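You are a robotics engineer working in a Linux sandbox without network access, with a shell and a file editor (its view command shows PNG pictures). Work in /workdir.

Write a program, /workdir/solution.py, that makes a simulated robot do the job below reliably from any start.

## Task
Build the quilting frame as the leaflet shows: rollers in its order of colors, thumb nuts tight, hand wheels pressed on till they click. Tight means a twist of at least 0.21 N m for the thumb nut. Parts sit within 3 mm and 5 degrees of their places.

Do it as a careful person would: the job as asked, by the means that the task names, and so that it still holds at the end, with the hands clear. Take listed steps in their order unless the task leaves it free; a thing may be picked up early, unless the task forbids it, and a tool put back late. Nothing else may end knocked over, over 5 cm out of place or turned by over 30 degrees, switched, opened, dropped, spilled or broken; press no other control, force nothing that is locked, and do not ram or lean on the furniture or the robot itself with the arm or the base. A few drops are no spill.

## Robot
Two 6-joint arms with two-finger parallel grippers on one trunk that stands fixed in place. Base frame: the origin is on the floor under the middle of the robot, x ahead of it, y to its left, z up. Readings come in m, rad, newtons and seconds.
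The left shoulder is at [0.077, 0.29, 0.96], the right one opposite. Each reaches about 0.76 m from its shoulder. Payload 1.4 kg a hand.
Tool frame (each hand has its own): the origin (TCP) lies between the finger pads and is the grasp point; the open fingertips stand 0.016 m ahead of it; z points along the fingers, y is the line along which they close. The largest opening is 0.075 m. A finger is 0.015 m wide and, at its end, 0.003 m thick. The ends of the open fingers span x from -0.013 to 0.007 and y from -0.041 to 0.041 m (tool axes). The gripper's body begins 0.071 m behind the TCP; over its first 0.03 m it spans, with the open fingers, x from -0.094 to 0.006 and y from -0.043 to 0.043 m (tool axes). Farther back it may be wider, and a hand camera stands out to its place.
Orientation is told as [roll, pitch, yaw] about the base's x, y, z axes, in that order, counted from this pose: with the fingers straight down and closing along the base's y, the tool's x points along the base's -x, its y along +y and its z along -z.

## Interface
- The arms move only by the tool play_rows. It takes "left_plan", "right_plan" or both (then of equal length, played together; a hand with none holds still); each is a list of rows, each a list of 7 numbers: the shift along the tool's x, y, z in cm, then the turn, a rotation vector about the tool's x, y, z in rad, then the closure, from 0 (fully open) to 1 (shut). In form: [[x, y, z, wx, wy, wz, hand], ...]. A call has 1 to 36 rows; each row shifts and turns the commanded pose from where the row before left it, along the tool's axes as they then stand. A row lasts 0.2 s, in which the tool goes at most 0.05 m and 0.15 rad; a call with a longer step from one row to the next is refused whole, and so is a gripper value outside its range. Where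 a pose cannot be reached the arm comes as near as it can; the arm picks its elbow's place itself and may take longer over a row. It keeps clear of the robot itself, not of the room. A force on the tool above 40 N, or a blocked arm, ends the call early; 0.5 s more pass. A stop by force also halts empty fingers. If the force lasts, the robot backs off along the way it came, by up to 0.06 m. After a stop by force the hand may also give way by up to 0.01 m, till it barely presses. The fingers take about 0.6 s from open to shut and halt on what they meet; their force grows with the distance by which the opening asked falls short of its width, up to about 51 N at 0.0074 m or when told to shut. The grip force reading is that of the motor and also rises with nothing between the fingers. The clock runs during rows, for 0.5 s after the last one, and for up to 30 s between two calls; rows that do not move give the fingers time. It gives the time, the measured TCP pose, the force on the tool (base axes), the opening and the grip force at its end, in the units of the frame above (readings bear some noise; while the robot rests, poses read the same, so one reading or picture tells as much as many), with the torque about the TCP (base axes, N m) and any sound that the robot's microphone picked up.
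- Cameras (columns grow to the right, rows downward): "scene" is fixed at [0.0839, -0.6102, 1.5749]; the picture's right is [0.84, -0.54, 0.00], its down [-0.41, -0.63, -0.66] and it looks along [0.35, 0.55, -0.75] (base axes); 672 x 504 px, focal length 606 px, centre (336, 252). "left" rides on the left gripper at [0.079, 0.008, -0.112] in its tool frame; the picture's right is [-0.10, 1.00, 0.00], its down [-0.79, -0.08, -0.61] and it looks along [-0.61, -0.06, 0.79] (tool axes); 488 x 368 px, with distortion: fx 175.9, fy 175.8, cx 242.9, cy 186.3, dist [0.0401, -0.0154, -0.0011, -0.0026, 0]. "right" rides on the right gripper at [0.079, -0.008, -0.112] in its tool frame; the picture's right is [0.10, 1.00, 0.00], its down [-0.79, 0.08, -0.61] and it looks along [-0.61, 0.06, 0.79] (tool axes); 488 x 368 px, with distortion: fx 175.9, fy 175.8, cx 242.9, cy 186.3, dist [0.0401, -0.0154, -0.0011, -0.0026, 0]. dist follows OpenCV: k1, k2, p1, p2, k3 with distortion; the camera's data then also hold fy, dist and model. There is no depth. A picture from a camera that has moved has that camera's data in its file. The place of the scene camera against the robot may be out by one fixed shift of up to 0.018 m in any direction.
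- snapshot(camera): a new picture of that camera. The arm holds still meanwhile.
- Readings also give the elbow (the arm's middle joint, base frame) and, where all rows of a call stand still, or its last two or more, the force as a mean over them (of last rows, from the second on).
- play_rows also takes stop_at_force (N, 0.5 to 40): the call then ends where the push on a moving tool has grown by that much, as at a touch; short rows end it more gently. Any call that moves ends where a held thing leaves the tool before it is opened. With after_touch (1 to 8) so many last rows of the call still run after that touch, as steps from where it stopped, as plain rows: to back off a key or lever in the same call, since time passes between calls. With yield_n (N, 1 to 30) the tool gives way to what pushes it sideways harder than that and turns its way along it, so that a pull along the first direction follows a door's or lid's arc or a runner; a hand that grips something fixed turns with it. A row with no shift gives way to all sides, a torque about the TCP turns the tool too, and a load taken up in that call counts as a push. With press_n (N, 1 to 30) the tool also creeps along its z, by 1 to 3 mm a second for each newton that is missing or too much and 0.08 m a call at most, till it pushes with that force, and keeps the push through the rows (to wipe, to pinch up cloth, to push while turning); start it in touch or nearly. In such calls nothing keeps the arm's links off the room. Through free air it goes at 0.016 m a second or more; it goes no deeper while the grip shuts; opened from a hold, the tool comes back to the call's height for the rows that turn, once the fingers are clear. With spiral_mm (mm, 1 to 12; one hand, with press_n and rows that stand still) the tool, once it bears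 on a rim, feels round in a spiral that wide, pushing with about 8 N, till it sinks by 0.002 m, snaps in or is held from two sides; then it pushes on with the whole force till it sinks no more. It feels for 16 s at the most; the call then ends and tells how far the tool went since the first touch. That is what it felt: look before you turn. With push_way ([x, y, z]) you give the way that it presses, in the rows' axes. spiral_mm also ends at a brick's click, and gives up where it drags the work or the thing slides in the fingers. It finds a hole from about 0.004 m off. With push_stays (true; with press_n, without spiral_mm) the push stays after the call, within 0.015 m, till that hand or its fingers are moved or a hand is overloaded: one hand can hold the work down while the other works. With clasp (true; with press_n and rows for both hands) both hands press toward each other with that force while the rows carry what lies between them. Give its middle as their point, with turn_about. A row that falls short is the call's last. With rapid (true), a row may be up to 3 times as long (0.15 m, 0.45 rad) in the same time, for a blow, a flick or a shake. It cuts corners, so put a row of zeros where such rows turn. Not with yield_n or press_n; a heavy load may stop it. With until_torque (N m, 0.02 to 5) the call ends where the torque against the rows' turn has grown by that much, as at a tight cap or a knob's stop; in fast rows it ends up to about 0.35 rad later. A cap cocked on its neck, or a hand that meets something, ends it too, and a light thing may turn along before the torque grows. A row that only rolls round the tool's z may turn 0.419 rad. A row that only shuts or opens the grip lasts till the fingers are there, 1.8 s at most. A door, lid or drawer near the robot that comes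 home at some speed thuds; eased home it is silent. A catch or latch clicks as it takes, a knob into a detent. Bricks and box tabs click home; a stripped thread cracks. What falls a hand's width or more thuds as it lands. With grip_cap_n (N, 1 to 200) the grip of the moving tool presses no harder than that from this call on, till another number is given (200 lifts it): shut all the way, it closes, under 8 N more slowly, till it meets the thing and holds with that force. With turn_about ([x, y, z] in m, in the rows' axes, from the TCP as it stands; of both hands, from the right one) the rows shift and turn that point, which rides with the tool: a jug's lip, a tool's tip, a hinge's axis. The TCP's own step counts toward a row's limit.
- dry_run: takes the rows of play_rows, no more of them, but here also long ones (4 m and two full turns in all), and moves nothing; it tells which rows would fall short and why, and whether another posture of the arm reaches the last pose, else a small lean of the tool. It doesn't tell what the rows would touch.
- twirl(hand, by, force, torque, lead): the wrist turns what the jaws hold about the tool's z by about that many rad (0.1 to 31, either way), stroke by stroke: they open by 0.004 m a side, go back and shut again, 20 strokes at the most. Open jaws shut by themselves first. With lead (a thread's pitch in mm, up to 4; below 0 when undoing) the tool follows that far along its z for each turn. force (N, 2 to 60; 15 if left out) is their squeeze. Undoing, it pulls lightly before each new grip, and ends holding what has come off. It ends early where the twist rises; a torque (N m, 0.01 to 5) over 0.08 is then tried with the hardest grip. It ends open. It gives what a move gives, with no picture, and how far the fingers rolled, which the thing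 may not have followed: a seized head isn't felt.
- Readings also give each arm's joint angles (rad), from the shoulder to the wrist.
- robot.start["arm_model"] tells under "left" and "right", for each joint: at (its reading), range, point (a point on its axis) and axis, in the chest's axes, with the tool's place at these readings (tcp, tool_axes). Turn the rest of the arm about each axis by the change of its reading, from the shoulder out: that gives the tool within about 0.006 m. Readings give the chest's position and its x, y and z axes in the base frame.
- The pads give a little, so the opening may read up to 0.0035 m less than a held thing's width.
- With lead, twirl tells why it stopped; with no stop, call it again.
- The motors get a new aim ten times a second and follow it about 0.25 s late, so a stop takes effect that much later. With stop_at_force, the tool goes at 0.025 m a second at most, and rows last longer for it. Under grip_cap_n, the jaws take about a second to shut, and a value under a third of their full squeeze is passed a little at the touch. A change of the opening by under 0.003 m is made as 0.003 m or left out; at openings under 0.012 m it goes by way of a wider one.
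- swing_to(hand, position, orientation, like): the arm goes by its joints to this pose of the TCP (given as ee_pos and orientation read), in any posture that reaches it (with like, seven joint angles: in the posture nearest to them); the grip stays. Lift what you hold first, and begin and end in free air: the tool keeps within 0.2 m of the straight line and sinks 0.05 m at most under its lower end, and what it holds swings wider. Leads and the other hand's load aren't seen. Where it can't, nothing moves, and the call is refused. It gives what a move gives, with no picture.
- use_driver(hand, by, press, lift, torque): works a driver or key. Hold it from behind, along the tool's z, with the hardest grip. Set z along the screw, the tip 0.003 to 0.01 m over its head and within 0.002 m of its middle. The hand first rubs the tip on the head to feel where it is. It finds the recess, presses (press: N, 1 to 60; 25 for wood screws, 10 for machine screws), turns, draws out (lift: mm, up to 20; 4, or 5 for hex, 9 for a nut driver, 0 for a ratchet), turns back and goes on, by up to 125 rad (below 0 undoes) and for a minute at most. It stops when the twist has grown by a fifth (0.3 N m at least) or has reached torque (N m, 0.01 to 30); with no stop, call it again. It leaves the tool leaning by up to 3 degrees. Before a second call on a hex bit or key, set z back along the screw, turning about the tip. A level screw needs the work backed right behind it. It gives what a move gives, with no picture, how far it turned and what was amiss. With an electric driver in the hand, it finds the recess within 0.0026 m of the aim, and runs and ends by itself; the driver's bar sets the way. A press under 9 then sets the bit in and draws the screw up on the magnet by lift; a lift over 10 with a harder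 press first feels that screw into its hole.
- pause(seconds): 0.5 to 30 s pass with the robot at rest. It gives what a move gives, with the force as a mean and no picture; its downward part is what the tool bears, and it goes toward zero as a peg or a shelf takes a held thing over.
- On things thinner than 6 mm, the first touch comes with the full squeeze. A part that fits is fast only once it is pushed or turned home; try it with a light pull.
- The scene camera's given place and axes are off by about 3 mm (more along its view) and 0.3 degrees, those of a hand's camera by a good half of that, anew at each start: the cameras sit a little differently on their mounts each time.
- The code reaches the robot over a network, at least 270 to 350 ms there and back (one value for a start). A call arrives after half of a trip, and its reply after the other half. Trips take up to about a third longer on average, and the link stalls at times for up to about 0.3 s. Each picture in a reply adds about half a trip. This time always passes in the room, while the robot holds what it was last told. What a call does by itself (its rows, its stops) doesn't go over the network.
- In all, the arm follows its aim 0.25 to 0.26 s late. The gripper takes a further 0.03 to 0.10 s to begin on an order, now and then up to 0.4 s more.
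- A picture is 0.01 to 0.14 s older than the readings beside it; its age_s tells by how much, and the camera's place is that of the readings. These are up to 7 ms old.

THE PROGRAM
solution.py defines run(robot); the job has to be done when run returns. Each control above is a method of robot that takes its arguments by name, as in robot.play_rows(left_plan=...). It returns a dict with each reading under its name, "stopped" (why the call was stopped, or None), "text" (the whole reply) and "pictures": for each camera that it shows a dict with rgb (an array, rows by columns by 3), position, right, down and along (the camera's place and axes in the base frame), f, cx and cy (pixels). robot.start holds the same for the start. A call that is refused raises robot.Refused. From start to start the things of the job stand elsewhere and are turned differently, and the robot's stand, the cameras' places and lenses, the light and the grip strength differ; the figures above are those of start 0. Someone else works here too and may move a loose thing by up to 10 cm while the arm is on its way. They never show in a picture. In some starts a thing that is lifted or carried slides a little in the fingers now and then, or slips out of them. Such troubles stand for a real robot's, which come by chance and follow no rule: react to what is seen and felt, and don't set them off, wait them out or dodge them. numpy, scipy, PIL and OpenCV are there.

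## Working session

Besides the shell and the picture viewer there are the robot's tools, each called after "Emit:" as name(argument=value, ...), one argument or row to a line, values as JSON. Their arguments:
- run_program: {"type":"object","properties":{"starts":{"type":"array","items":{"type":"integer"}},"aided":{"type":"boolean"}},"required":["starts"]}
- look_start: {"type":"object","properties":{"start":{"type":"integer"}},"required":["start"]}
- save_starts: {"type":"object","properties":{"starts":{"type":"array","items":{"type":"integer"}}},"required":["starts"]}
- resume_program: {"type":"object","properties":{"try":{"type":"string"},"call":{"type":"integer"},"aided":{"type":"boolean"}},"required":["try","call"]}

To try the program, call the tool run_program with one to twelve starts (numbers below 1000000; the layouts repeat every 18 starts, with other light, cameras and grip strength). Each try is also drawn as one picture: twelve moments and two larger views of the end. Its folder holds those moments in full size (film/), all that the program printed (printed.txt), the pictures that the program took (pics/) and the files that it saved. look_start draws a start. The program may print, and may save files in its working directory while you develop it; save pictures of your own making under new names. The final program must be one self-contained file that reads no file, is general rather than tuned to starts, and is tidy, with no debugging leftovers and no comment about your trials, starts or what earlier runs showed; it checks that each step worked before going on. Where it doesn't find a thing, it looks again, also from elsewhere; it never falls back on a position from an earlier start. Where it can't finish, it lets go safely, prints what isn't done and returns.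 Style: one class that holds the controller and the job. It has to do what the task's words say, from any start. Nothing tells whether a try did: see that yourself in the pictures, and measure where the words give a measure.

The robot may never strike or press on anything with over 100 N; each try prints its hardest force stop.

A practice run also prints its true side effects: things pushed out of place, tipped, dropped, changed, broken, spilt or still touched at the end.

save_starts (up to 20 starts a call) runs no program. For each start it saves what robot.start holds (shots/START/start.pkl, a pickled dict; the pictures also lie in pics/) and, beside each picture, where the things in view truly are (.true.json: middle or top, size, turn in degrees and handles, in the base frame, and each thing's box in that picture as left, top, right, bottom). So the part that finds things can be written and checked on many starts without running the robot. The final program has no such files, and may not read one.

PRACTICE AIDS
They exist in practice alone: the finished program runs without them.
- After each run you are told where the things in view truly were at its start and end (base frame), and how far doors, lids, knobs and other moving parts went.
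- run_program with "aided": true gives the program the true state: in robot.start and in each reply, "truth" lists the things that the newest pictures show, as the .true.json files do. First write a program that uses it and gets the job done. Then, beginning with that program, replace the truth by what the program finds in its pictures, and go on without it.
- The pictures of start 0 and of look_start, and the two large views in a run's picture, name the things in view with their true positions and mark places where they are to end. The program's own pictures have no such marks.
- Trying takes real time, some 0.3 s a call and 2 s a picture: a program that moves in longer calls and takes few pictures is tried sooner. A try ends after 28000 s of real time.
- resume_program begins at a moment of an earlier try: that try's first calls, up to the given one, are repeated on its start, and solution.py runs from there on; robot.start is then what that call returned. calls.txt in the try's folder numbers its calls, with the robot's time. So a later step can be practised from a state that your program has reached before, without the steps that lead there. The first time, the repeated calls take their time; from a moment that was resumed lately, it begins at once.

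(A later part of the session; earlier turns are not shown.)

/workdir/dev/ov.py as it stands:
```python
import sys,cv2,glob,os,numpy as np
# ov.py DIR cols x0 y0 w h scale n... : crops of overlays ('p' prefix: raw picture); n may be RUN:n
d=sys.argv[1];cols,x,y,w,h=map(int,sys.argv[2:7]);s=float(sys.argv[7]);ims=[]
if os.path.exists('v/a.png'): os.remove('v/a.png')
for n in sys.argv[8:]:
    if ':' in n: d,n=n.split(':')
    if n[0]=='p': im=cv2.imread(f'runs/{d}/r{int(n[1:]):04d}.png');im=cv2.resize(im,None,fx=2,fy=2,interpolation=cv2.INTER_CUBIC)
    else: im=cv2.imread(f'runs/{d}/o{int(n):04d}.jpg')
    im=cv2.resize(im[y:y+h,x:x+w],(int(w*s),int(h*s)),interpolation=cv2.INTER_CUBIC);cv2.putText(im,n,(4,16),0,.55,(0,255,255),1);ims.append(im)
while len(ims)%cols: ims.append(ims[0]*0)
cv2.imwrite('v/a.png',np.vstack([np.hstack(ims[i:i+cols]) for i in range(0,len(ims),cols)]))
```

```bash
cd /workdir; cat dev/lg.sh dev/f.sh; cat dev/harness.py | head -150
```

```text
#!/bin/bash
# lg.sh RUN [from] [count]: compact log
sed -E 's/ jump \[[^]]*\].*(held moved)/ \1/; s/ t=[0-9]+ w=[0-9]+//; s/ +/ /g' /workdir/runs/$1/log.txt | grep -v 'jump' | awk -v a=${2:-0} '{n=$1; gsub(/[^0-9]/,"",n); if ($1=="!!") n=$2; if (n=="" || n+0>=a) print}' | cut -c1-${4:-210} | head -${3:-100}
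#!/bin/bash
# f.sh RUN pattern after [nth] [width]: compact log from the nth match of pattern on
n=$(grep -nE "$2" /workdir/runs/$1/log.txt | sed -n ${4:-1}p | cut -d: -f1); b=${6:-0}
sed -n "$((n-b)),$((n+$3))p" /workdir/runs/$1/log.txt | sed -E 's/ jump \[[^]]*\].*(held moved)/ \1/; s/ t=[0-9]+ w=[0-9]+//; s/ +/ /g' | cut -c1-${5:-150}

# ================= dev harness
import pickle, time, json, os, sys
np.set_printoptions(precision=3, suppress=True, linewidth=200, legacy="1.25")
U = np.array([1e3]*3+[180/np.pi]*3)
LOG = open('log.txt', 'w')
def log(*a): print(*a, file=LOG, flush=True)
KIND = {'frame base':'base','side cheek':'cheek','cap rail':'rail','washer':'washer','hand wheel':'wheel','thumb nut':'nut'}
def true_pose(t):
    k = KIND.get(t['name'], t['name'].split()[0]); c = t['centre']
    T = shift(c[0], c[1], t['foot_top_z'][0]) @ turn(Z, (t['yaw']+90)*DEG)
    if k in COLORS: T = shift(*c) @ turn(Z, (t['yaw']+90)*DEG) @ shift(.0065, 0, 0)
    return k, T
class Proxy:
    def __init__(s, r, n=0): s.r = r; s.n = n; s.start = r.start; s.Refused = r.Refused; s.truth = r.start.get('truth'); s.rec = []
    def __getattr__(s, name):
        f = getattr(s.r, name)
        def call(**kw):
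            s.n += 1; r = f(**kw)
            if r.get('truth'): s.truth = r['truth']
            s.rec.append((s.n, name, kw, {k: v for k, v in r.items() if k != 'pictures'}))
            extra = {k: v for k, v in r.items() if 'sound' in k or 'heard' in k}
            if r.get('stopped') or extra: log('   !!', s.n, name, r.get('stopped'), extra)
            return r
        return call
class Dev(Builder):
    save_views = True
    def __getstate__(s): return {k: v for k, v in vars(s).items() if k not in ('robot', 'fetch', 'loose')}
    def say(s, *a): log(f'[{s.robot.n} t={s.reply.get("t",0):.0f} w={time.time()-T0:.0f}]', *a)
    def checkpoint(s, name):
        s.say('CHECKPOINT', name); st = s.__getstate__(); st.pop('views', 0); st['reply'] = {k: v for k, v in s.reply.items() if k != 'pictures'}
        pickle.dump((s.robot.n, st), open(f'ck_{name}.pkl', 'wb'))
    def note(s, r):
        super().note(r)
        if s.robot.rec: s.robot.rec[-1][3]['plant'] = {n: (posture(a.foot, a.command), a.angles, levers(a.foot, a.angles, s.reading(a)[:3,3], np.array(r[n+'_ft_force']), np.array(r[n+'_wrist_torque']))) for n, a in s.arms.items()}
    def find_again(s, t):
        s.checkpoint('lost%d' % s.robot.n); super().find_again(t); s.say('FIND', t.kind, 'lost' if t.lost else (t.T[:3,3], t.T[2,:3]), ['%.2f/%.2f' % (o.match, o.merit) for o in s.offers[:4]]); s.compare(t)
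    def close_up(s, f): s.say('CLOSEUP'); super().close_up(f); s.say('CLOSED'); s.compare(s.base)
    def slide_frame(s, T):
        s.say('SLIDE', (T[:2,3], round(heading(T)/DEG)), sorted([round(m, 2) for m, _ in getattr(s, 'options', [])])[-1:]); super().slide_frame(T); s.compare(s.base)
    def set_down(s, arm, T, R): s.say('SETDOWN', T[:3,3], T[2,:3], R[2,:3]); super().set_down(arm, T, R)
    def drag(s, t):
        s.say('DRAG', t.kind, s.pose(t)[:3,3]); s.checkpoint('drag%d' % s.robot.n); s.compare(t); r = super().drag(t); s.say('DRAGGED', r, s.pose(t)[:3,3]); s.compare(t); return r
    def pull(s, t, p):
        s.say('PULL', s.pose(t)[:3,3], p.arm.name, 'stroke', p.stroke, 'tilt %.0f' % (np.arccos(-p.tool[2,2])/DEG)); super().pull(t, p); s.say('PULLED', s.pose(t)[:3,3], '%.2f' % t.match)
    def plan_strokes(s, seat, bodies=None):
        p = super().plan_strokes(seat, bodies)
        if sys._getframe(1).f_code.co_name != 'tighten': return p
        s.say('STROKES', p.arm.name, 'span %.0f tilt %.0f' % ((p.begin-p.end)/DEG, np.arccos(-p.grasp.pose[2,2])/DEG)); return p
    def stroke(s, nut, plan, drag):
        s.compare(s.base); return super().stroke(nut, plan, drag)
    def feel_in(s, arm, way):
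        super().feel_in(arm, way); s.say('FEEL', (inv(s.pose(s.base)) @ s.pose(arm.held))[:3,3]*1e3, [v for k, v in s.reply.items() if 'first touch' in k])
    def install(s, f):
        super().install(f); s.checkpoint('k%d' % sum(g.done for st in s.stages for g in st))
    def survey(s):
        super().survey(); s.say('lost', [t.kind for t in s.things if t.lost]); s.checkpoint('survey')
    def put(s, f):
        s.say('PUT', f.kind, f.seat[:3,3]); super().put(f); s.say('SEATED', f.kind, 'out %.1f match %.2f shown %.0f paint %.2f' % (s.seated[0]*1e3, *s.seated[1:])); s.compare(f.thing)
    def snap(s, arm=None):
        v = super().snap(arm); v.n = s.robot.n; v.truth = s.robot.truth; return v
    def absorb(s, view, *a):
        A = s.pose(view.camera); held = [(a.held, a.held.T) for a in s.arms.values() if a.held]
        super().absorb(view, *a)
        s.say('look', view.n, view.arm.name if view.arm else 'scene', 'jump', gap(view.T, A)*U, ' '.join('%s%.0f/%.0f' % (t.kind[:2], t.match*10, t.shown) for t in s.things if not t.lost and t.shown > 3),
              *['held moved %s' % (gap(t.T, T)*U) for t, T in held])
        if s.save_views:
            k = 2; im = cv2.resize(view.rgb[..., ::-1].astype(np.uint8), None, fx=k, fy=k, interpolation=cv2.INTER_CUBIC)
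            for e, r in view.edges:
                for p, x in zip((e.pixels+.5)*k-.5, np.abs(r)):
                    if abs(p).max() < 5000: cv2.circle(im, tuple(np.rint(p*8).astype(int)), 6, (0,255,0) if x < .5 else (0,255,255) if x < 1 else (0,0,255), -1, cv2.LINE_AA, 3)
            cv2.imwrite(f'o{view.n:04d}.jpg', im[::-1, ::-1] if view.arm else im, [1, 88])
    def steer(s, arm, T, **o):
        r = super().steer(arm, T, **o)
        s.say('  steer', arm.name[0], 'err', (gap(s.pose(arm.tool), T)*U).round(1), 'F', s.reply[arm.name+'_ft_force'], 'z %.1f' % ((s.pose(arm.tool)[2,3]-TABLE)*1e3))
        return r
    def take(s, thing, plan):
        s.say('TAKE', thing.kind, s.pose(thing)[:3,3], plan.arm.name, 'merit %.2f' % plan.merit, plan.grasp.pose[:3,3]*1e3, 'w %.0f tilt %.0f' % (plan.grasp.width*1e3, np.arccos(-(s.pose(thing) @ plan.start @ plan.grasp.pose)[2,2])/DEG))
        super().take(thing, plan); s.compare(thing)
    def release(s, arm, *a):
        t = arm.held; s.compare(t); super().release(arm, *a)
    def set_jaws(s, openings, **o):
        super().set_jaws(openings, **o)
        s.say('  jaws', [(a.name[0], round(w, 4), a.opening, s.reply[a.name+'_gripper_force']) for a, w in openings])
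    def compare(s, thing):
        c = [true_pose(t) + (t,) for t in s.robot.truth or []]; c = [x for x in c if x[0] == thing.kind]
        if c:
            P = s.pose(thing); _, T, t = min(c, key=lambda x: norm(x[1][:3,3]-P[:3,3]))
            s.say('  truth', thing.kind, 'belief-true', ((P[:3,3]-T[:3,3])*1e3).round(1), 'yaw %.1f' % (heading(P)/DEG), *[v for k, v in t.items() if k not in ('box','size','name')])
T0 = time.time()
_print = print
def print(*a, **k):
    if 'file' in k: return _print(*a, **k)
    log('PRINT', *a); _print(*a)
def upgrade(b):
    if len(b.stages) != 6: b.stages = make_stages([f.kind for f in b.stages[1]])
    for st, new in zip(b.stages, make_stages([f.kind for f in b.stages[1]])):
        for f, g in zip(st, new): vars(f).update({k: v for k, v in vars(g).items() if k not in ('thing', 'done')})
    for a in b.arms.values(): vars(a).setdefault('grasp', None); vars(a).setdefault('flops', [])
    for t in b.things: vars(t).setdefault('origin', t.T)
    vars(b).setdefault('halt', ''); b.table.fence[0].paint = PAINT['robot']
def begin(robot, ck=None):
    if ck:
        n, st = pickle.load(open(ck, 'rb')); b = Dev.__new__(Dev); vars(b).update(st); b.robot = Proxy(robot, n)
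        for a in b.arms.values(): vars(a).setdefault('trips', 5); vars(a).setdefault('way_out', None); vars(b).setdefault('heard', '')
        vars(b.table).setdefault('backdrop', [box((b.table.near, b.table.near + 0.5), both(1), (-0.03, 0), 'table'), b.table.fence[-1]]); upgrade(b)
        return b
    return Dev(Proxy(robot))
def run(robot):
    import traceback
    def miss(f):
        st = pickle.load(open(f, 'rb'))[1]; s = robot.start
        if 'left_ee_pos' in s: return sum(norm(np.subtract(s[n + '_ee_pos'], st['reply'][n + '_ee_pos'])) for n in ARMS)
        return min([norm((links(a.foot, a.angles)[-1] @ a.mount)[:3, 3] - s['pictures'][n]['position']) for n, a in st['arms'].items() if n in s['pictures']] + [0.002])
    ck = min(CK, key=miss) if CK else None; log('CK', ck)
    b = begin(robot, ck)
    try: script(b)
    except Exception: log(traceback.format_exc()); print(traceback.format_exc()[-500:])
    finally: pickle.dump(b.robot.rec, open('rec.pkl', 'wb'))
```

```bash
cd /workdir; awk '/^\[10[3-9][0-9] /' runs/032_start97/log.txt | cut -c1-260 | head -70
```

```text
[1030 t=2561 w=4295]   steer l err [ 1.   2.3  0.5  0.1 -0.1  0.3] F [-4.9, 0.8, 4.7] z 80.4
[1031 t=2561 w=4296] look 1031 left jump [ 0.153  0.953 -0.174 -0.026 -0.07  -0.051] ba1/69 bl5/8 ch4/130 ra5/64 cr8/133 wh6/14 nu10/15 held moved [ 0.001  0.    -0.     0.    -0.001 -0.   ]
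[1032 t=2564 w=4298]   steer l err [-0.1 -0.6 -0.3  0.  -0.1  0.3] F [-2.9, 0.5, 1.6] z 79.6
[1034 t=2566 w=4301] look 1034 right jump [ 1.546 -0.241 -0.066  0.015  0.108 -0.145] ba2/60 bl8/20 ch6/94 ra7/55 wh8/17 wh9/31 nu9/21 held moved [-0.208  0.018  0.485  0.179  0.699 -0.092]
[1034 t=2566 w=4302] look 1034 right jump [ 1.775 -0.497  0.814  0.034  0.088 -0.178] ba2/61 bl8/19 ch6/93 ra6/54 wh5/17 wh9/30 nu8/21 held moved [-0.358  0.08   0.722  0.209  0.742 -0.122]
[1034 t=2566 w=4303] look 1034 right jump [ 1.738 -0.495  0.819  0.032  0.088 -0.178] ba2/61 bl8/19 ch6/93 ra6/55 wh5/17 wh9/30 nu8/21 held moved [-0.363  0.078  0.737  0.209  0.755 -0.122]
[1034 t=2566 w=4303] HELD wheel [(15.1, array([-0.2,  0. ,  0.5,  0.2,  0.7, -0.1])), (12.0, array([-0.4,  0.1,  0.7,  0.2,  0.7, -0.1])), (11.9, array([-0.4,  0.1,  0.7,  0.2,  0.8, -0.1]))]
[1034 t=2566 w=4303] look 1034 right jump [-0.043  0.059  0.039 -0.002  0.026 -0.027] ba2/61 bl8/20 ch6/95 ra7/55 wh8/17 wh9/30 nu9/21 held moved [-0.066 -0.     0.12   0.071 -0.011 -0.038]
[1035 t=2570 w=4307]   steer r err [ 0.4 -1.1 -2.7 -0.1  0.3  0.1] F [4.7, -1.7, -5.2] z 63.3
[1036 t=2572 w=4311]   steer r err [ 0.   0.2 -0.5 -0.   0.3  0.1] F [5.3, -1.3, -5.1] z 65.5
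[1037 t=2572 w=4313] look 1037 right jump [-0.778  0.566 -0.035  0.01   0.038  0.15 ] ba2/62 bl6/14 ch6/98 ra7/52 wh8/16 wh9/29 nu9/19 held moved [ 0.014  0.003  0.097  0.012 -0.082 -0.007]
[1038 t=2575 w=4320]   steer r err [ 0.6 -0.9  1.6 -0.1 -0.7  0.1] F [-2.4, -0.6, 2.7] z 67.5
[1039 t=2577 w=4327]   steer r err [-0.9 -0.3 -2.1  0.1  0.5 -0.1] F [3.7, 0.0, -2.8] z 63.9
[1040 t=2578 w=4333]   steer r err [ 0.3  0.2 -0.7  0.2  0.6 -0.2] F [-1.9, 0.2, -0.4] z 65.2
[1041 t=2580 w=4339]   steer r err [ 1.1  0.2 -0.1  0.2  0.5 -0.2] F [3.2, -0.7, -3.0] z 65.9
[1042 t=2582 w=4344]   steer r err [-1.1  0.3 -2.4  0.2  1.  -0.2] F [5.1, -0.3, -4.7] z 63.5
[1043 t=2583 w=4350]   steer r err [ 0.6  0.1  1.9 -0.1 -0.3 -0.1] F [4.7, -1.0, -5.0] z 67.9
[1044 t=2585 w=4358]   steer r err [ 1.  -1.5  2.4 -0.1 -0.6  0.1] F [-5.0, -2.2, 3.0] z 68.3
[1045 t=2587 w=4365]   steer r err [ 0.7 -3.7  1.4 -0.1 -0.6  0.1] F [-1.7, -5.0, 3.4] z 67.4
[1046 t=2587 w=4367] look 1046 right jump [ 0.826 -1.019  1.916 -0.008 -0.203 -0.093] ba2/65 bl3/7 ch6/101 ra6/52 wh9/24 wh8/30 nu10/14 held moved [-0.088  0.002  0.079  0.038  0.018 -0.02 ]
[1048 t=2593 w=4392] look 1048 right jump [-0.282  0.777 -0.63   0.002  0.143 -0.078] ba2/67 ch6/97 ra6/52 wh8/29 wh6/30 nu9/14 held moved [ 0.061 -0.01  -0.091  0.033  0.11  -0.018]
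[1048 t=2593 w=4392] FEEL [  59.621 -110.601   66.069] [[-0.0008, 0.0125, -0.0046]]
[1049 t=2596 w=4405] press 8 out -2.4 [-5.3, -5.6, 2.9] [-5.4, 7.3, 1.5] [ 1.1  2.5  0.6 -0.1  0.2 -0.4] [-0.9 -0.4 -1.2  0.1  0.6 -0.1]
[1050 t=2598 w=4416] press 15 out -4.6 [-2.2, -10.0, 2.7] [5.4, 11.3, -2.2] [ 0.2  4.6  0.1 -0.1  0.2 -0.1] [-1.6 -2.6 -0.7  0.1  0.1 -0.3]
[1051 t=2600 w=4425] press 21 out -6.2 [-5.3, -13.5, 3.2] [1.8, 16.8, -0.8] [-0.8  6.2 -0.8 -0.1  0.4  0.1] [-1.6 -4.2 -0.8  0.2  0.  -0.5]
[1052 t=2601 w=4435] press 27 out -8.2 [-4.2, -19.0, 3.0] [2.6, 19.2, -1.7] [-1.4  8.2 -0.9 -0.1  0.1  0.4] [-3.1 -5.4 -1.4  0.1  0.  -0.5]
[1053 t=2603 w=4445] press 32 out -9.0 [4.8, -19.9, -2.4] [-4.9, 23.0, 1.0] [-2.1  8.9 -0.9 -0.2  0.3  0.4] [-2.6 -6.7 -0.6  0.1 -0.2 -0.8]
[1054 t=2605 w=4454] press 36 out -10.3 [-1.3, -23.8, -1.5] [7.4, 26.1, -4.3] [-2.1 10.2 -0.6 -0.2  0.3  0.5] [-3.2 -8.  -0.9  0.1 -0.2 -0.9]
[1055 t=2606 w=4464] press 40 out -11.3 [-2.1, -25.6, -1.5] [-0.1, 28.3, -2.4] [-2.6 11.2 -0.7 -0.2  0.4  0.6] [-4.1 -8.4 -0.9  0.1  0.  -0.8]
[1056 t=2608 w=4474] press 44 out -12.8 [-4.3, -29.1, 3.3] [3.8, 30.6, -4.1] [-2.6 12.7 -0.8 -0.1  0.1  0.8] [-4.  -9.5 -0.1  0.1 -0.1 -0.9]
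[1057 t=2610 w=4484] press 48 out -13.5 [-5.8, -30.6, 1.7] [-6.0, 33.8, 2.1] [-2.6 13.4 -0.6 -0.1  0.1  0.9] [ -4.  -10.8  -0.7   0.1   0.   -1.1]
[1060 t=2614 w=4505] look 1060 right jump [ 0.162 -0.468 -0.167  0.001 -0.071 -0.09 ] ba2/67 ch6/99 ra6/54 wh7/28 wh5/30 nu9/14 held moved [-0.07   0.011  0.118 -0.007  0.787  0.004]
[1060 t=2614 w=4505]   truth wheel belief-true [ 3.5 18.1 16.3] yaw 1.7 [0.619, -0.137, 0.807] 12.0 90 [0.79, 0.823]
[1061 t=2616 w=4513]   jaws [('r', 0.0406, 0.0409, 0.0)]
[1063 t=2618 w=4519] look 1063 right jump [-0.506  1.075  0.773  0.057  0.049  0.186] ba2/60 ch6/94 ra7/59 wh7/15 wh5/35 nu9/21
[1063 t=2618 w=4519] SEATED wheel out -0.5 match 0.55 shown 35 paint 0.90
[1063 t=2618 w=4519]   truth wheel belief-true [ 2.1 16.  16.1] yaw 2.0 [0.619, -0.137, 0.806] 4.0 90 [0.79, 0.822]
[1063 t=2618 w=4519] CHECKPOINT k16
[1063 t=2618 w=4519] PUT wheel [ 0.    -0.111  0.067]
[1063 t=2618 w=4525] TAKE wheel [0.498 0.334 0.74 ] left merit 0.97 [ 4.649  0.    20.459] w 31 tilt 25
[1068 t=2644 w=4538] look 1068 left jump [ 0.615  0.973  1.271  0.051 -0.335  0.027] ch8/9 ra4/10 cr5/22 st9/172 wh6/28
[1070 t=2650 w=4541]   steer l err [-0.8  0.1 -0.9 -0.2 -0.1  0.4] F [-6.6, 2.1, 1.3] z 38.2
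[1071 t=2650 w=4541] look 1071 left jump [ 0.086  1.081  0.895 -0.199 -0.172  0.075] ba7/17 ch7/15 cr8/87 st8/175 wh1/4 wh7/35
[1072 t=2653 w=4543]   steer l err [ 0.6  0.1  0.7 -0.4 -0.4  0.4] F [-5.0, 1.3, 2.1] z 30.5
[1073 t=2655 w=4544]   steer l err [ 1.3  0.   0.2 -0.4 -0.3  0.4] F [-6.0, 2.2, 2.0] z 20.7
[1074 t=2657 w=4545]   jaws [('l', 0, 0.0287, 49.9)]
[1076 t=2659 w=4548] look 1076 left jump [ 0.454 -0.535 -0.723 -0.149  0.089 -0.191] ch10/14 cr6/38 st7/171 wh7/29 held moved [ 0.132 -0.001  0.06  -0.006 -0.073 -0.003]
[1076 t=2659 w=4548]   truth wheel belief-true [ 3.9  6.6 -1.3] yaw -70.6 [0.496, 0.327, 0.814] -2.0 1 [0.805, 0.823]
[1076 t=2659 w=4548] SETDOWN [0.408 0.176 0.74 ] [0. 0. 1.] [0. 0. 1.]
[1078 t=2665 w=4555] look 1078 left jump [ 0.594 -0.59   0.701 -0.218 -0.312 -0.137] ba6/104 or7/54 ch1/81 ch9/11 ra4/48 cr8/167 wh5/45 wh5/17 nu4/48 wa6/6 held moved [ 0.029 -0.     0.013 -0.    -0.017 -0.   ]
[1078 t=2665 w=4555] look 1078 left jump [ 0.29  -0.37   0.269 -0.041 -0.114 -0.085] ba6/103 or8/51 ch1/82 ch10/9 ra4/47 cr8/167 wh5/42 wh6/17 nu4/49 wa6/6 held moved [-0.009  0.    -0.004  0.     0.005  0.   ]
[1078 t=2665 w=4555] look 1078 left jump [ 0.29  -0.37   0.269 -0.041 -0.114 -0.085] ba6/103 or8/51 ch1/82 ch10/9 ra4/47 cr8/167 wh5/42 wh6/17 nu4/49 wa6/6 held moved [-0.009  0.    -0.004  0.     0.005  0.   ]
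[1078 t=2665 w=4555] HELD wheel [(1.0, array([ 0., -0.,  0., -0., -0., -0.])), (0.0, array([-0.,  0., -0.,  0.,  0.,  0.])), (0.0, array([-0.,  0., -0.,  0.,  0.,  0.]))]
[1078 t=2665 w=4555] look 1078 left jump [-0.068 -0.052 -0.026  0.008 -0.031 -0.   ] ba6/103 or7/53 ch1/82 ch10/9 ra4/53 cr8/166 wh5/44 wh6/17 nu4/48 wa7/6 held moved [ 0.006 -0.     0.003 -0.    -0.004 -0.   ]
[1079 t=2671 w=4559]   steer l err [ 0.1  0.5 -0.1 -0.3 -0.3 -0.2] F [0.9, -1.0, 0.4] z 32.6
[1080 t=2673 w=4562]   steer l err [ 0.3 -0.1  0.4 -0.3 -0.4 -0.2] F [-1.1, 0.8, 1.8] z 25.2
[1081 t=2675 w=4563]   steer l err [-1.9  1.2  0.2  0.2  0.2 -0.3] F [-3.3, 2.9, 1.8] z 20.0
[1081 t=2675 w=4563]   truth wheel belief-true [ 3.6  4.7 -0.7] yaw -100.8 [0.402, 0.173, 0.75] -32.0 1 [0.74, 0.759]
[1082 t=2676 w=4564]   jaws [('l', 0.0406, 0.0406, 0.1)]
[1084 t=2679 w=4566] look 1084 left jump [ 0.391  1.493 -0.797  0.09   0.03   0.225] ba7/105 or8/60 ch1/77 ch9/20 ra4/54 cr8/163 wh5/50 wh0/4 wh6/21 nu5/43 wa7/6
[1084 t=2679 w=4568] TAKE wheel [0.406 0.178 0.74 ] right merit 0.80 [-4.649  0.    20.459] w 31 tilt 25
[1087 t=2694 w=4576] look 1087 right jump [-1.025  0.155  0.634 -0.114 -0.069 -0.061] ba9/25 or4/10 ch4/57 ra4/44 cr8/178 st7/14 wh7/32 wh9/5 nu3/58 wa2/20
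[1089 t=2700 w=4579]   steer r err [ 0.2 -0.2  0.5  0.   0.  -0.2] F [-5.2, -6.7, 0.5] z 40.1
[1090 t=2700 w=4580] look 1090 right jump [ 0.653 -0.463 -0.013 -0.035  0.071 -0.085] ba7/34 ch6/47 ra6/12 cr8/159 st7/14 wh7/38 wh9/7
[1091 t=2703 w=4581]   steer r err [ 2.1  0.1  2.2  0.4 -0.1 -0.3] F [0.3, -0.8, 2.0] z 32.3
[1092 t=2706 w=4582]   steer r err [ 0.8  0.2  0.2  0.3  0.  -0.1] F [-0.3, 0.4, 1.5] z 20.7
[1093 t=2707 w=4584]   jaws [('r', 0, 0.0301, 50.1)]
[1095 t=2710 w=4587] look 1095 right jump [ 0.139 -0.631 -0.912 -0.135 -0.037 -0.014] ba8/24 ch3/51 ra3/31 cr8/163 st7/18 wh9/30 wh9/7 nu2/45 wa1/18 held moved [-0.597  0.011  0.546  0.03   1.04  -0.017]
[1095 t=2710 w=4587]   truth wheel belief-true [ 2.7  7.3 -0.5] yaw 69.5 [0.402, 0.173, 0.816] -33.0 0 [0.807, 0.825]
[1099 t=2728 w=4607] look 1099 left jump [ 0.582 -1.037  1.145 -0.086 -0.226 -0.022] ba1/91 or6/12 ch2/126 ra9/19 ra3/37 cr8/115 wh4/9 nu8/6 nu9/14 wa8/8 held moved [-0.001 -0.     0.003 -0.     0.004  0.   ]
```

```bash
cd /workdir; grep -E "truth base|SLIDE|PUT|PRINT" runs/032_start97/log.txt | sed -E 's/ t=[0-9]+ w=[0-9]+//' | cut -c1-130 | awk 'NR<14 || /SLIDE|PUT|PRINT/ || NR%9==0' | head -70; python3 dev/ov.py 032_start97 2 0 0 976 736 0.75 1031 1034 1078 1099
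```

```text
[16] PUT cheek [0.    0.1   0.018]
[52] PUT cheek [ 0.    -0.1    0.018]
[84] SLIDE (array([ 0.515, -0.034]), -24) [0.69]
[106]   truth base belief-true [ 2.9  7.5 -0. ] yaw -23.9 [0.514, -0.04, 0.792] -113.0 0 [0.74, 0.845]
[106] PUT orange [-0.058  0.     0.067]
[138] PUT white [0.    0.    0.067]
[168] PUT blue [0.058 0.    0.067]
[198] SLIDE (array([ 0.5  , -0.034]), -10) [0.65]
[220]   truth base belief-true [3.3 7.3 0. ] yaw -11.0 [0.497, -0.043, 0.792] -101.0 0 [0.74, 0.845]
[220] PUT rail [0.    0.1   0.073]
[234]   truth base belief-true [2.9 7.4 0.1] yaw -11.7 [0.498, -0.043, 0.792] -101.0 0 [0.74, 0.845]
[267] PUT rail [ 0.    -0.1    0.073]
[280]   truth base belief-true [3.  8.  0.1] yaw -11.6 [0.498, -0.043, 0.792] -101.0 0 [0.74, 0.845]
[314] PUT washer [0.093 0.1   0.087]
[343] PUT washer [ 0.093 -0.1    0.087]
[370] PUT washer [-0.093  0.1    0.087]
[398] PUT washer [-0.093 -0.1    0.087]
[424] SLIDE (array([ 0.485, -0.014]), 0) [1.03]
[446] PUT nut [0.093 0.1   0.089]
[517]   truth base belief-true [4.3 5.3 0. ] yaw -1.5 [0.484, -0.023, 0.792] -92.0 0 [0.74, 0.845]
[571]   truth base belief-true [4.1 5.2 0. ] yaw -0.9 [0.484, -0.022, 0.792] -91.0 0 [0.74, 0.845]
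[624] PUT nut [-0.093  0.1    0.089]
[708]   truth base belief-true [ 2.9  5.9 -0.1] yaw -2.7 [0.487, -0.021, 0.792] -93.0 0 [0.74, 0.845]
[726] SLIDE (array([ 0.514, -0.084]), -24) [1.77]
[748] PUT nut [ 0.093 -0.1    0.089]
[800]   truth base belief-true [ 2.8  5.6 -0.2] yaw -24.3 [0.514, -0.09, 0.792] -114.0 0 [0.74, 0.845]
[855]   truth base belief-true [ 5.1  4.5 -0.2] yaw -23.4 [0.515, -0.091, 0.792] -113.0 0 [0.74, 0.845]
[874] PUT nut [-0.093 -0.1    0.089]
PRINT The nut catches on its way in.
[931]   truth base belief-true [ 2.9  5.9 -0.1] yaw -22.6 [0.516, -0.091, 0.792] -112.0 0 [0.74, 0.845]
[973] SLIDE (array([ 0.56 , -0.015]), 1) [0.38]
[995] PUT wheel [ 0.058 -0.111  0.067]
PRINT The wheel catches on its way in.
[1063] PUT wheel [ 0.    -0.111  0.067]
PRINT Mishap: the frame is no longer in its place.
PRINT Mishap: an arm did not get through: stopped in row 26 (right hand): the force on the tool passed its limit at 47 N (the read
PRINT Mishap: an arm did not get through: stopped in row 5 (right hand): the force on the tool passed its limit at 56 N (the readi
PRINT Mishap: an arm did not get through: stopped in row 5 (right hand): the force on the tool passed its limit at 52 N (the readi
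PRINT Mishap: an arm did not get through: stopped in row 5 (right hand): the force on the tool passed its limit at 41 N (the readi
PRINT Mishap: an arm did not get through: stopped in row 5 (right hand): the force on the tool passed its limit at 54 N (the readi
PRINT Mishap: an arm did not get through: stopped in row 5 (right hand): the force on the tool passed its limit at 48 N (the readi
PRINT Giving up: an arm did not get through: stopped in row 5 (right hand): the force on the tool passed its limit at 48 N (the re
PRINT Giving up: an arm did not get through: stopped in row 6 (right hand): the force on the tool passed its limit at 49 N (the re
PRINT Not done: wheel, wheel.
```

View /workdir/v/a.png

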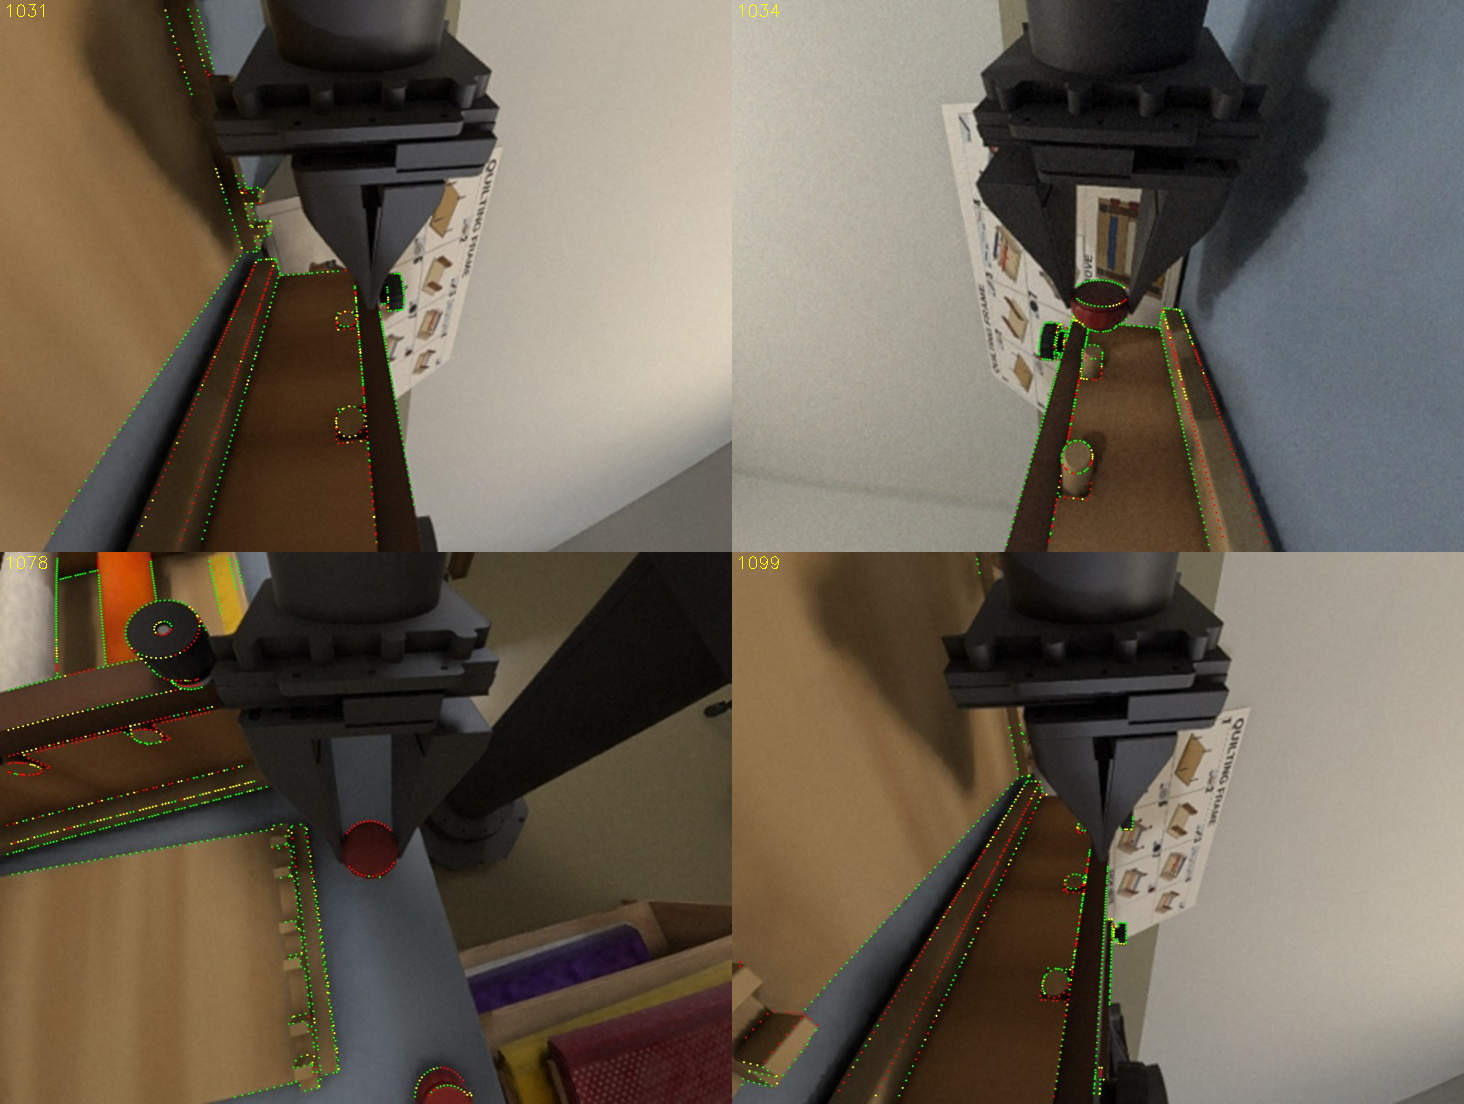

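```bash
cd /workdir; for r in 91 101; do echo == $r; grep -E "TAKE wheel|SETDOWN|PRINT|CLOSELY|FIND|DRAG|PULL|PUT wheel|!!" runs/032_start$r/log.txt | sed -E 's/ t=[0-9]+ w=[0-9]+//; s/ +/ /g' | cut -c1-140 | awk '/PUT wheel/{p=1} p' | grep -v "stopped in row" | tail -42; done
```

```text
== 91
[1470] SETDOWN [ 0.495 -0.24 0.744] [0.342 0. 0.94 ] [0. 0. 1.]
[1484] CLOSELY wheel [ 0.499 -0.239 0.74 ] [0. 0. 1.] 0.57 first 0.55 shown 66
[1484] PUT wheel [ 0.058 -0.111 0.067]
[1484] TAKE wheel [ 0.499 -0.239 0.74 ] right merit 0.52 [ 3.762 0. 20.429] w 31 tilt 20
PRINT The wheel catches on its way in.
PRINT The wheel catches on its way in.
[1563] PUT wheel [ 0. -0.111 0.067]
[1563] TAKE wheel [0.46 0.342 0.74 ] left merit 0.76 [-5.5 0. 20.356] w 31 tilt 30
[1574] SETDOWN [ 0.4 -0.18 0.74] [0. 0. 1.] [0. 0. 1.]
[1583] TAKE wheel [ 0.4 -0.175 0.74 ] right merit 0.87 [-3.762 0. 20.429] w 31 tilt 20
PRINT The wheel catches on its way in.
 !! 1620 play_rows None {'heard': 'snap'}
[1626] PUT wheel [-0.058 -0.111 0.067]
[1626] DRAG wheel [ 0.554 -0.181 0.737]
[1626] DRAGGED False [ 0.554 -0.181 0.737]
PRINT Mishap: the wheel lies where no hand can take it.
[1628] PUT wheel [-0.058 -0.111 0.067]
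[1628] DRAG wheel [ 0.554 -0.181 0.737]
[1628] DRAGGED False [ 0.554 -0.181 0.737]
PRINT Mishap: the wheel lies where no hand can take it.
[1628] PUT wheel [-0.058 -0.111 0.067]
[1628] DRAG wheel [ 0.554 -0.181 0.737]
[1628] DRAGGED False [ 0.554 -0.181 0.737]
PRINT Mishap: the wheel lies where no hand can take it.
[1628] PUT wheel [-0.058 -0.111 0.067]
[1628] DRAG wheel [ 0.554 -0.181 0.737]
[1628] DRAGGED False [ 0.554 -0.181 0.737]
PRINT Mishap: the wheel lies where no hand can take it.
[1628] PUT wheel [-0.058 -0.111 0.067]
[1628] DRAG wheel [ 0.554 -0.181 0.737]
[1628] DRAGGED False [ 0.554 -0.181 0.737]
PRINT Mishap: the wheel lies where no hand can take it.
[1628] PUT wheel [-0.058 -0.111 0.067]
[1628] DRAG wheel [ 0.554 -0.181 0.737]
[1628] DRAGGED False [ 0.554 -0.181 0.737]
PRINT Mishap: the wheel lies where no hand can take it.
[1628] PUT wheel [-0.058 -0.111 0.067]
[1628] DRAG wheel [ 0.554 -0.181 0.737]
[1628] DRAGGED False [ 0.554 -0.181 0.737]
PRINT Mishap: the wheel lies where no hand can take it.
PRINT Giving up: the wheel lies where no hand can take it.
PRINT Not done: wheel.
== 101
[1119] DRAGGED False [ 0.233 -0.565 0.737]
[1119] DRAG wheel [ 0.276 -0.525 0.736]
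[1119] DRAGGED False [ 0.276 -0.525 0.736]
PRINT Mishap: the wheel lies where no hand can take it.
[1121] PUT wheel [ 0. -0.111 0.067]
[1121] DRAG wheel [ 0.233 -0.565 0.737]
[1121] DRAGGED False [ 0.233 -0.565 0.737]
[1121] DRAG wheel [ 0.276 -0.525 0.736]
[1121] DRAGGED False [ 0.276 -0.525 0.736]
PRINT Mishap: the wheel lies where no hand can take it.
[1121] PUT wheel [ 0. -0.111 0.067]
[1121] DRAG wheel [ 0.233 -0.565 0.737]
[1121] DRAGGED False [ 0.233 -0.565 0.737]
[1121] DRAG wheel [ 0.276 -0.525 0.736]
[1121] DRAGGED False [ 0.276 -0.525 0.736]
PRINT Mishap: the wheel lies where no hand can take it.
[1121] PUT wheel [ 0. -0.111 0.067]
[1121] DRAG wheel [ 0.233 -0.565 0.737]
[1121] DRAGGED False [ 0.233 -0.565 0.737]
[1121] DRAG wheel [ 0.276 -0.525 0.736]
[1121] DRAGGED False [ 0.276 -0.525 0.736]
PRINT Mishap: the wheel lies where no hand can take it.
[1121] PUT wheel [ 0. -0.111 0.067]
[1121] DRAG wheel [ 0.233 -0.565 0.737]
[1121] DRAGGED False [ 0.233 -0.565 0.737]
[1121] DRAG wheel [ 0.276 -0.525 0.736]
[1121] DRAGGED False [ 0.276 -0.525 0.736]
PRINT Mishap: the wheel lies where no hand can take it.
[1121] PUT wheel [ 0. -0.111 0.067]
[1121] DRAG wheel [ 0.233 -0.565 0.737]
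[1121] DRAGGED False [ 0.233 -0.565 0.737]
[1121] DRAG wheel [ 0.276 -0.525 0.736]
[1121] DRAGGED False [ 0.276 -0.525 0.736]
PRINT Mishap: the wheel lies where no hand can take it.
[1121] PUT wheel [ 0. -0.111 0.067]
[1121] DRAG wheel [ 0.233 -0.565 0.737]
[1121] DRAGGED False [ 0.233 -0.565 0.737]
[1121] DRAG wheel [ 0.276 -0.525 0.736]
[1121] DRAGGED False [ 0.276 -0.525 0.736]
PRINT Mishap: the wheel lies where no hand can take it.
PRINT Giving up: the wheel lies where no hand can take it.
PRINT Not done: wheel, wheel.
```

```bash
cd /workdir; grep -E "TAKE (rail|washer|nut)|PRINT|CLOSE|FIND|SEATED (rail|washer|nut)|truth rail|stroke turned" runs/032_start88/log.txt | sed -E 's/ t=[0-9]+ w=[0-9]+//; s/ +/ /g' | cut -c1-150 | awk '/stroke turned/{n++; last=$0; next} {if (n) print "   (" n " strokes) " last; n=0; print}' | head -60
```

```text
PRINT Mishap: an arm did not get through: stopped in row 7 (right hand): the held thing left the tool; the commanded pose is now the measured one.
[41] CLOSELY cheek [ 0.538 -0.176 0.74 ] [ 0.001 -0.003 1. ] 0.71 first 0.71 shown 452
[41] FIND cheek (array([ 0.538, -0.176, 0.74 ]), array([ 0.001, -0.003, 1. ])) ['0.75/0.99', '0.43/0.57', '0.39/0.52', '0.36/0.50']
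PRINT The cheek catches on its way in.
[265] CLOSEUP
[279] CLOSED
[279] TAKE rail [ 0.544 -0.313 0.74 ] right merit 0.85 [-47.071 0. 19.263] w 20 tilt 45
[290] truth rail belief-true [-9.7 -2.9 0.1] yaw -2.0 [0.556, -0.31, 0.814] -92.0 0 [0.807, 0.822]
[308] truth rail belief-true [-8.6 -3.4 0.4] yaw -11.0 [0.532, 0.089, 0.82] -101.0 0 [0.813, 0.828]
[311] SEATED rail out 0.0 match 0.68 shown 88 paint 0.94
[311] truth rail belief-true [-9.6 -4.1 -0.1] yaw -10.8 [0.532, 0.089, 0.82] -101.0 0 [0.813, 0.827]
[311] CLOSEUP
[324] CLOSED
[324] TAKE rail [ 0.54 -0.362 0.74 ] right merit 0.85 [-20. 0. 19.] w 20 tilt 0
PRINT Mishap: the rail is no longer in its place.
[341] CLOSELY rail [ 0.624 -0.329 0.74 ] [0.005 0.01 1. ] 0.95 first 0.95 shown 355
[341] FIND rail (array([ 0.624, -0.329, 0.74 ]), array([0.005, 0.01 , 1. ])) ['0.90/1.16', '0.56/0.83', '0.54/0.73', '0.53/0.67']
[341] truth rail belief-true [-9.6 -3.7 -0.1] yaw 1.6 [0.634, -0.325, 0.747] -88.0 0 [0.74, 0.754]
[341] CLOSEUP
[354] CLOSED
[354] TAKE rail [ 0.624 -0.328 0.74 ] right merit 0.80 [15. 0. 20.356] w 20 tilt 30
[364] truth rail belief-true [-12.6 -3.2 0.2] yaw 1.7 [0.636, -0.325, 0.815] -88.0 1 [0.808, 0.822]
[382] truth rail belief-true [-11.4 -3. -0.2] yaw -10.9 [0.496, -0.109, 0.82] -101.0 0 [0.813, 0.827]
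[385] SEATED rail out 0.0 match 0.64 shown 86 paint 1.00
[385] truth rail belief-true [-11.1 -1.7 -0.1] yaw -10.7 [0.496, -0.109, 0.82] -101.0 0 [0.813, 0.827]
[385] TAKE washer [0.541 0.428 0.755] left merit 1.00 [-6.632 0. 10.632] w 22 tilt 45
[412] SEATED washer out 0.6 match 0.65 shown 22 paint 0.84
[412] TAKE washer [0.594 0.417 0.755] left merit 1.00 [-8.011 0. 9.609] w 22 tilt 55
PRINT The washer catches on its way in.
[449] SEATED washer out 0.8 match 0.67 shown 25 paint 0.72
[449] TAKE washer [0.488 0.44 0.755] left merit 1.00 [-0.742 0. 12.479] w 22 tilt 5
[476] SEATED washer out 0.1 match 0.92 shown 22 paint 0.96
[476] TAKE washer [0.435 0.452 0.755] left merit 0.35 [-5.187 0. 11.407] w 22 tilt 35
[502] SEATED washer out -0.0 match 0.75 shown 17 paint 0.93
[524] TAKE nut [ 0.568 -0.414 0.74 ] right merit 1.00 [-7.66 0. 19.147] w 27 tilt 50
[551] SEATED nut out 0.5 match 0.67 shown 46 paint 0.93
   (19 strokes) [669] stroke turned 0.12 left 0.67 True [0.3, 0.09, 0.06] drag [-4.545 -5. 0. ] moved [ 0.338 -0.748 -0.131]
[672] TAKE nut [ 0.71 -0.436 0.74 ] right merit 1.00 [-7.66 0. 19.147] w 27 tilt 50
[700] SEATED nut out 0.9 match 0.37 shown 39 paint 0.88
   (20 strokes) [835] stroke turned 3.82 left -6.14 False [-0.07, -0.01, 0.05] drag [-5. -5. 0.] moved [ 0.969 0.768 -0.764]
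PRINT Mishap: a nut does not go down its thread.
   (11 strokes) [914] stroke turned 0.03 left -3.78 True [0.2, 0.44, -0.21] drag [-5. -5. 0.] moved [ 1.015 -0.752 0.145]
[939] TAKE nut [ 0.5 -0.439 0.74 ] right merit 1.00 [-2.588 0. 20.767] w 27 tilt 15
[967] SEATED nut out 0.5 match 0.57 shown 37 paint 0.93
   (16 strokes) [1067] stroke turned 0.19 left -0.03 True [0.2, -0.32, -0.25] drag [-4.229 2.81 0. ] moved [-0.193 1.549 -1.383]
[1070] TAKE nut [ 0.429 -0.425 0.74 ] right merit 1.00 [-0. 0. 19.5] w 27 tilt 0
[1099] SEATED nut out 0.2 match 0.55 shown 32 paint 0.89
   (11 strokes) [1170] stroke turned 0.03 left -0.19 True [-0.34, 0.35, -0.23] drag [-1.542 1.164 0. ] moved [-1.108 3.215 -0.075]
PRINT The wheel catches on its way in.
PRINT Mishap: the wheel does not click.
[1341] CLOSELY wheel [ 0.552 -0.179 0.74 ] [-0. -0. 1.] 0.67 first 0.54 shown 66
PRINT Mishap: the wheel does not click.
[1405] CLOSELY wheel [ 0.549 -0.179 0.74 ] [-0. -0. 1.] 0.56 first 0.56 shown 63
PRINT Mishap: the wheel does not click.
[1468] CLOSELY wheel [ 0.549 -0.182 0.74 ] [-0. -0. 1.] 0.62 first 0.56 shown 65
PRINT Mishap: the wheel does not click.
[1536] CLOSELY wheel [ 0.55 -0.182 0.74 ] [-0. 0. 1.] 0.62 first 0.57 shown 64
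PRINT The wheel catches on its way in.
PRINT Mishap: the wheel does not click.
[1600] CLOSELY wheel [ 0.55 -0.181 0.74 ] [-0. -0. 1.] 0.66 first 0.59 shown 66
```

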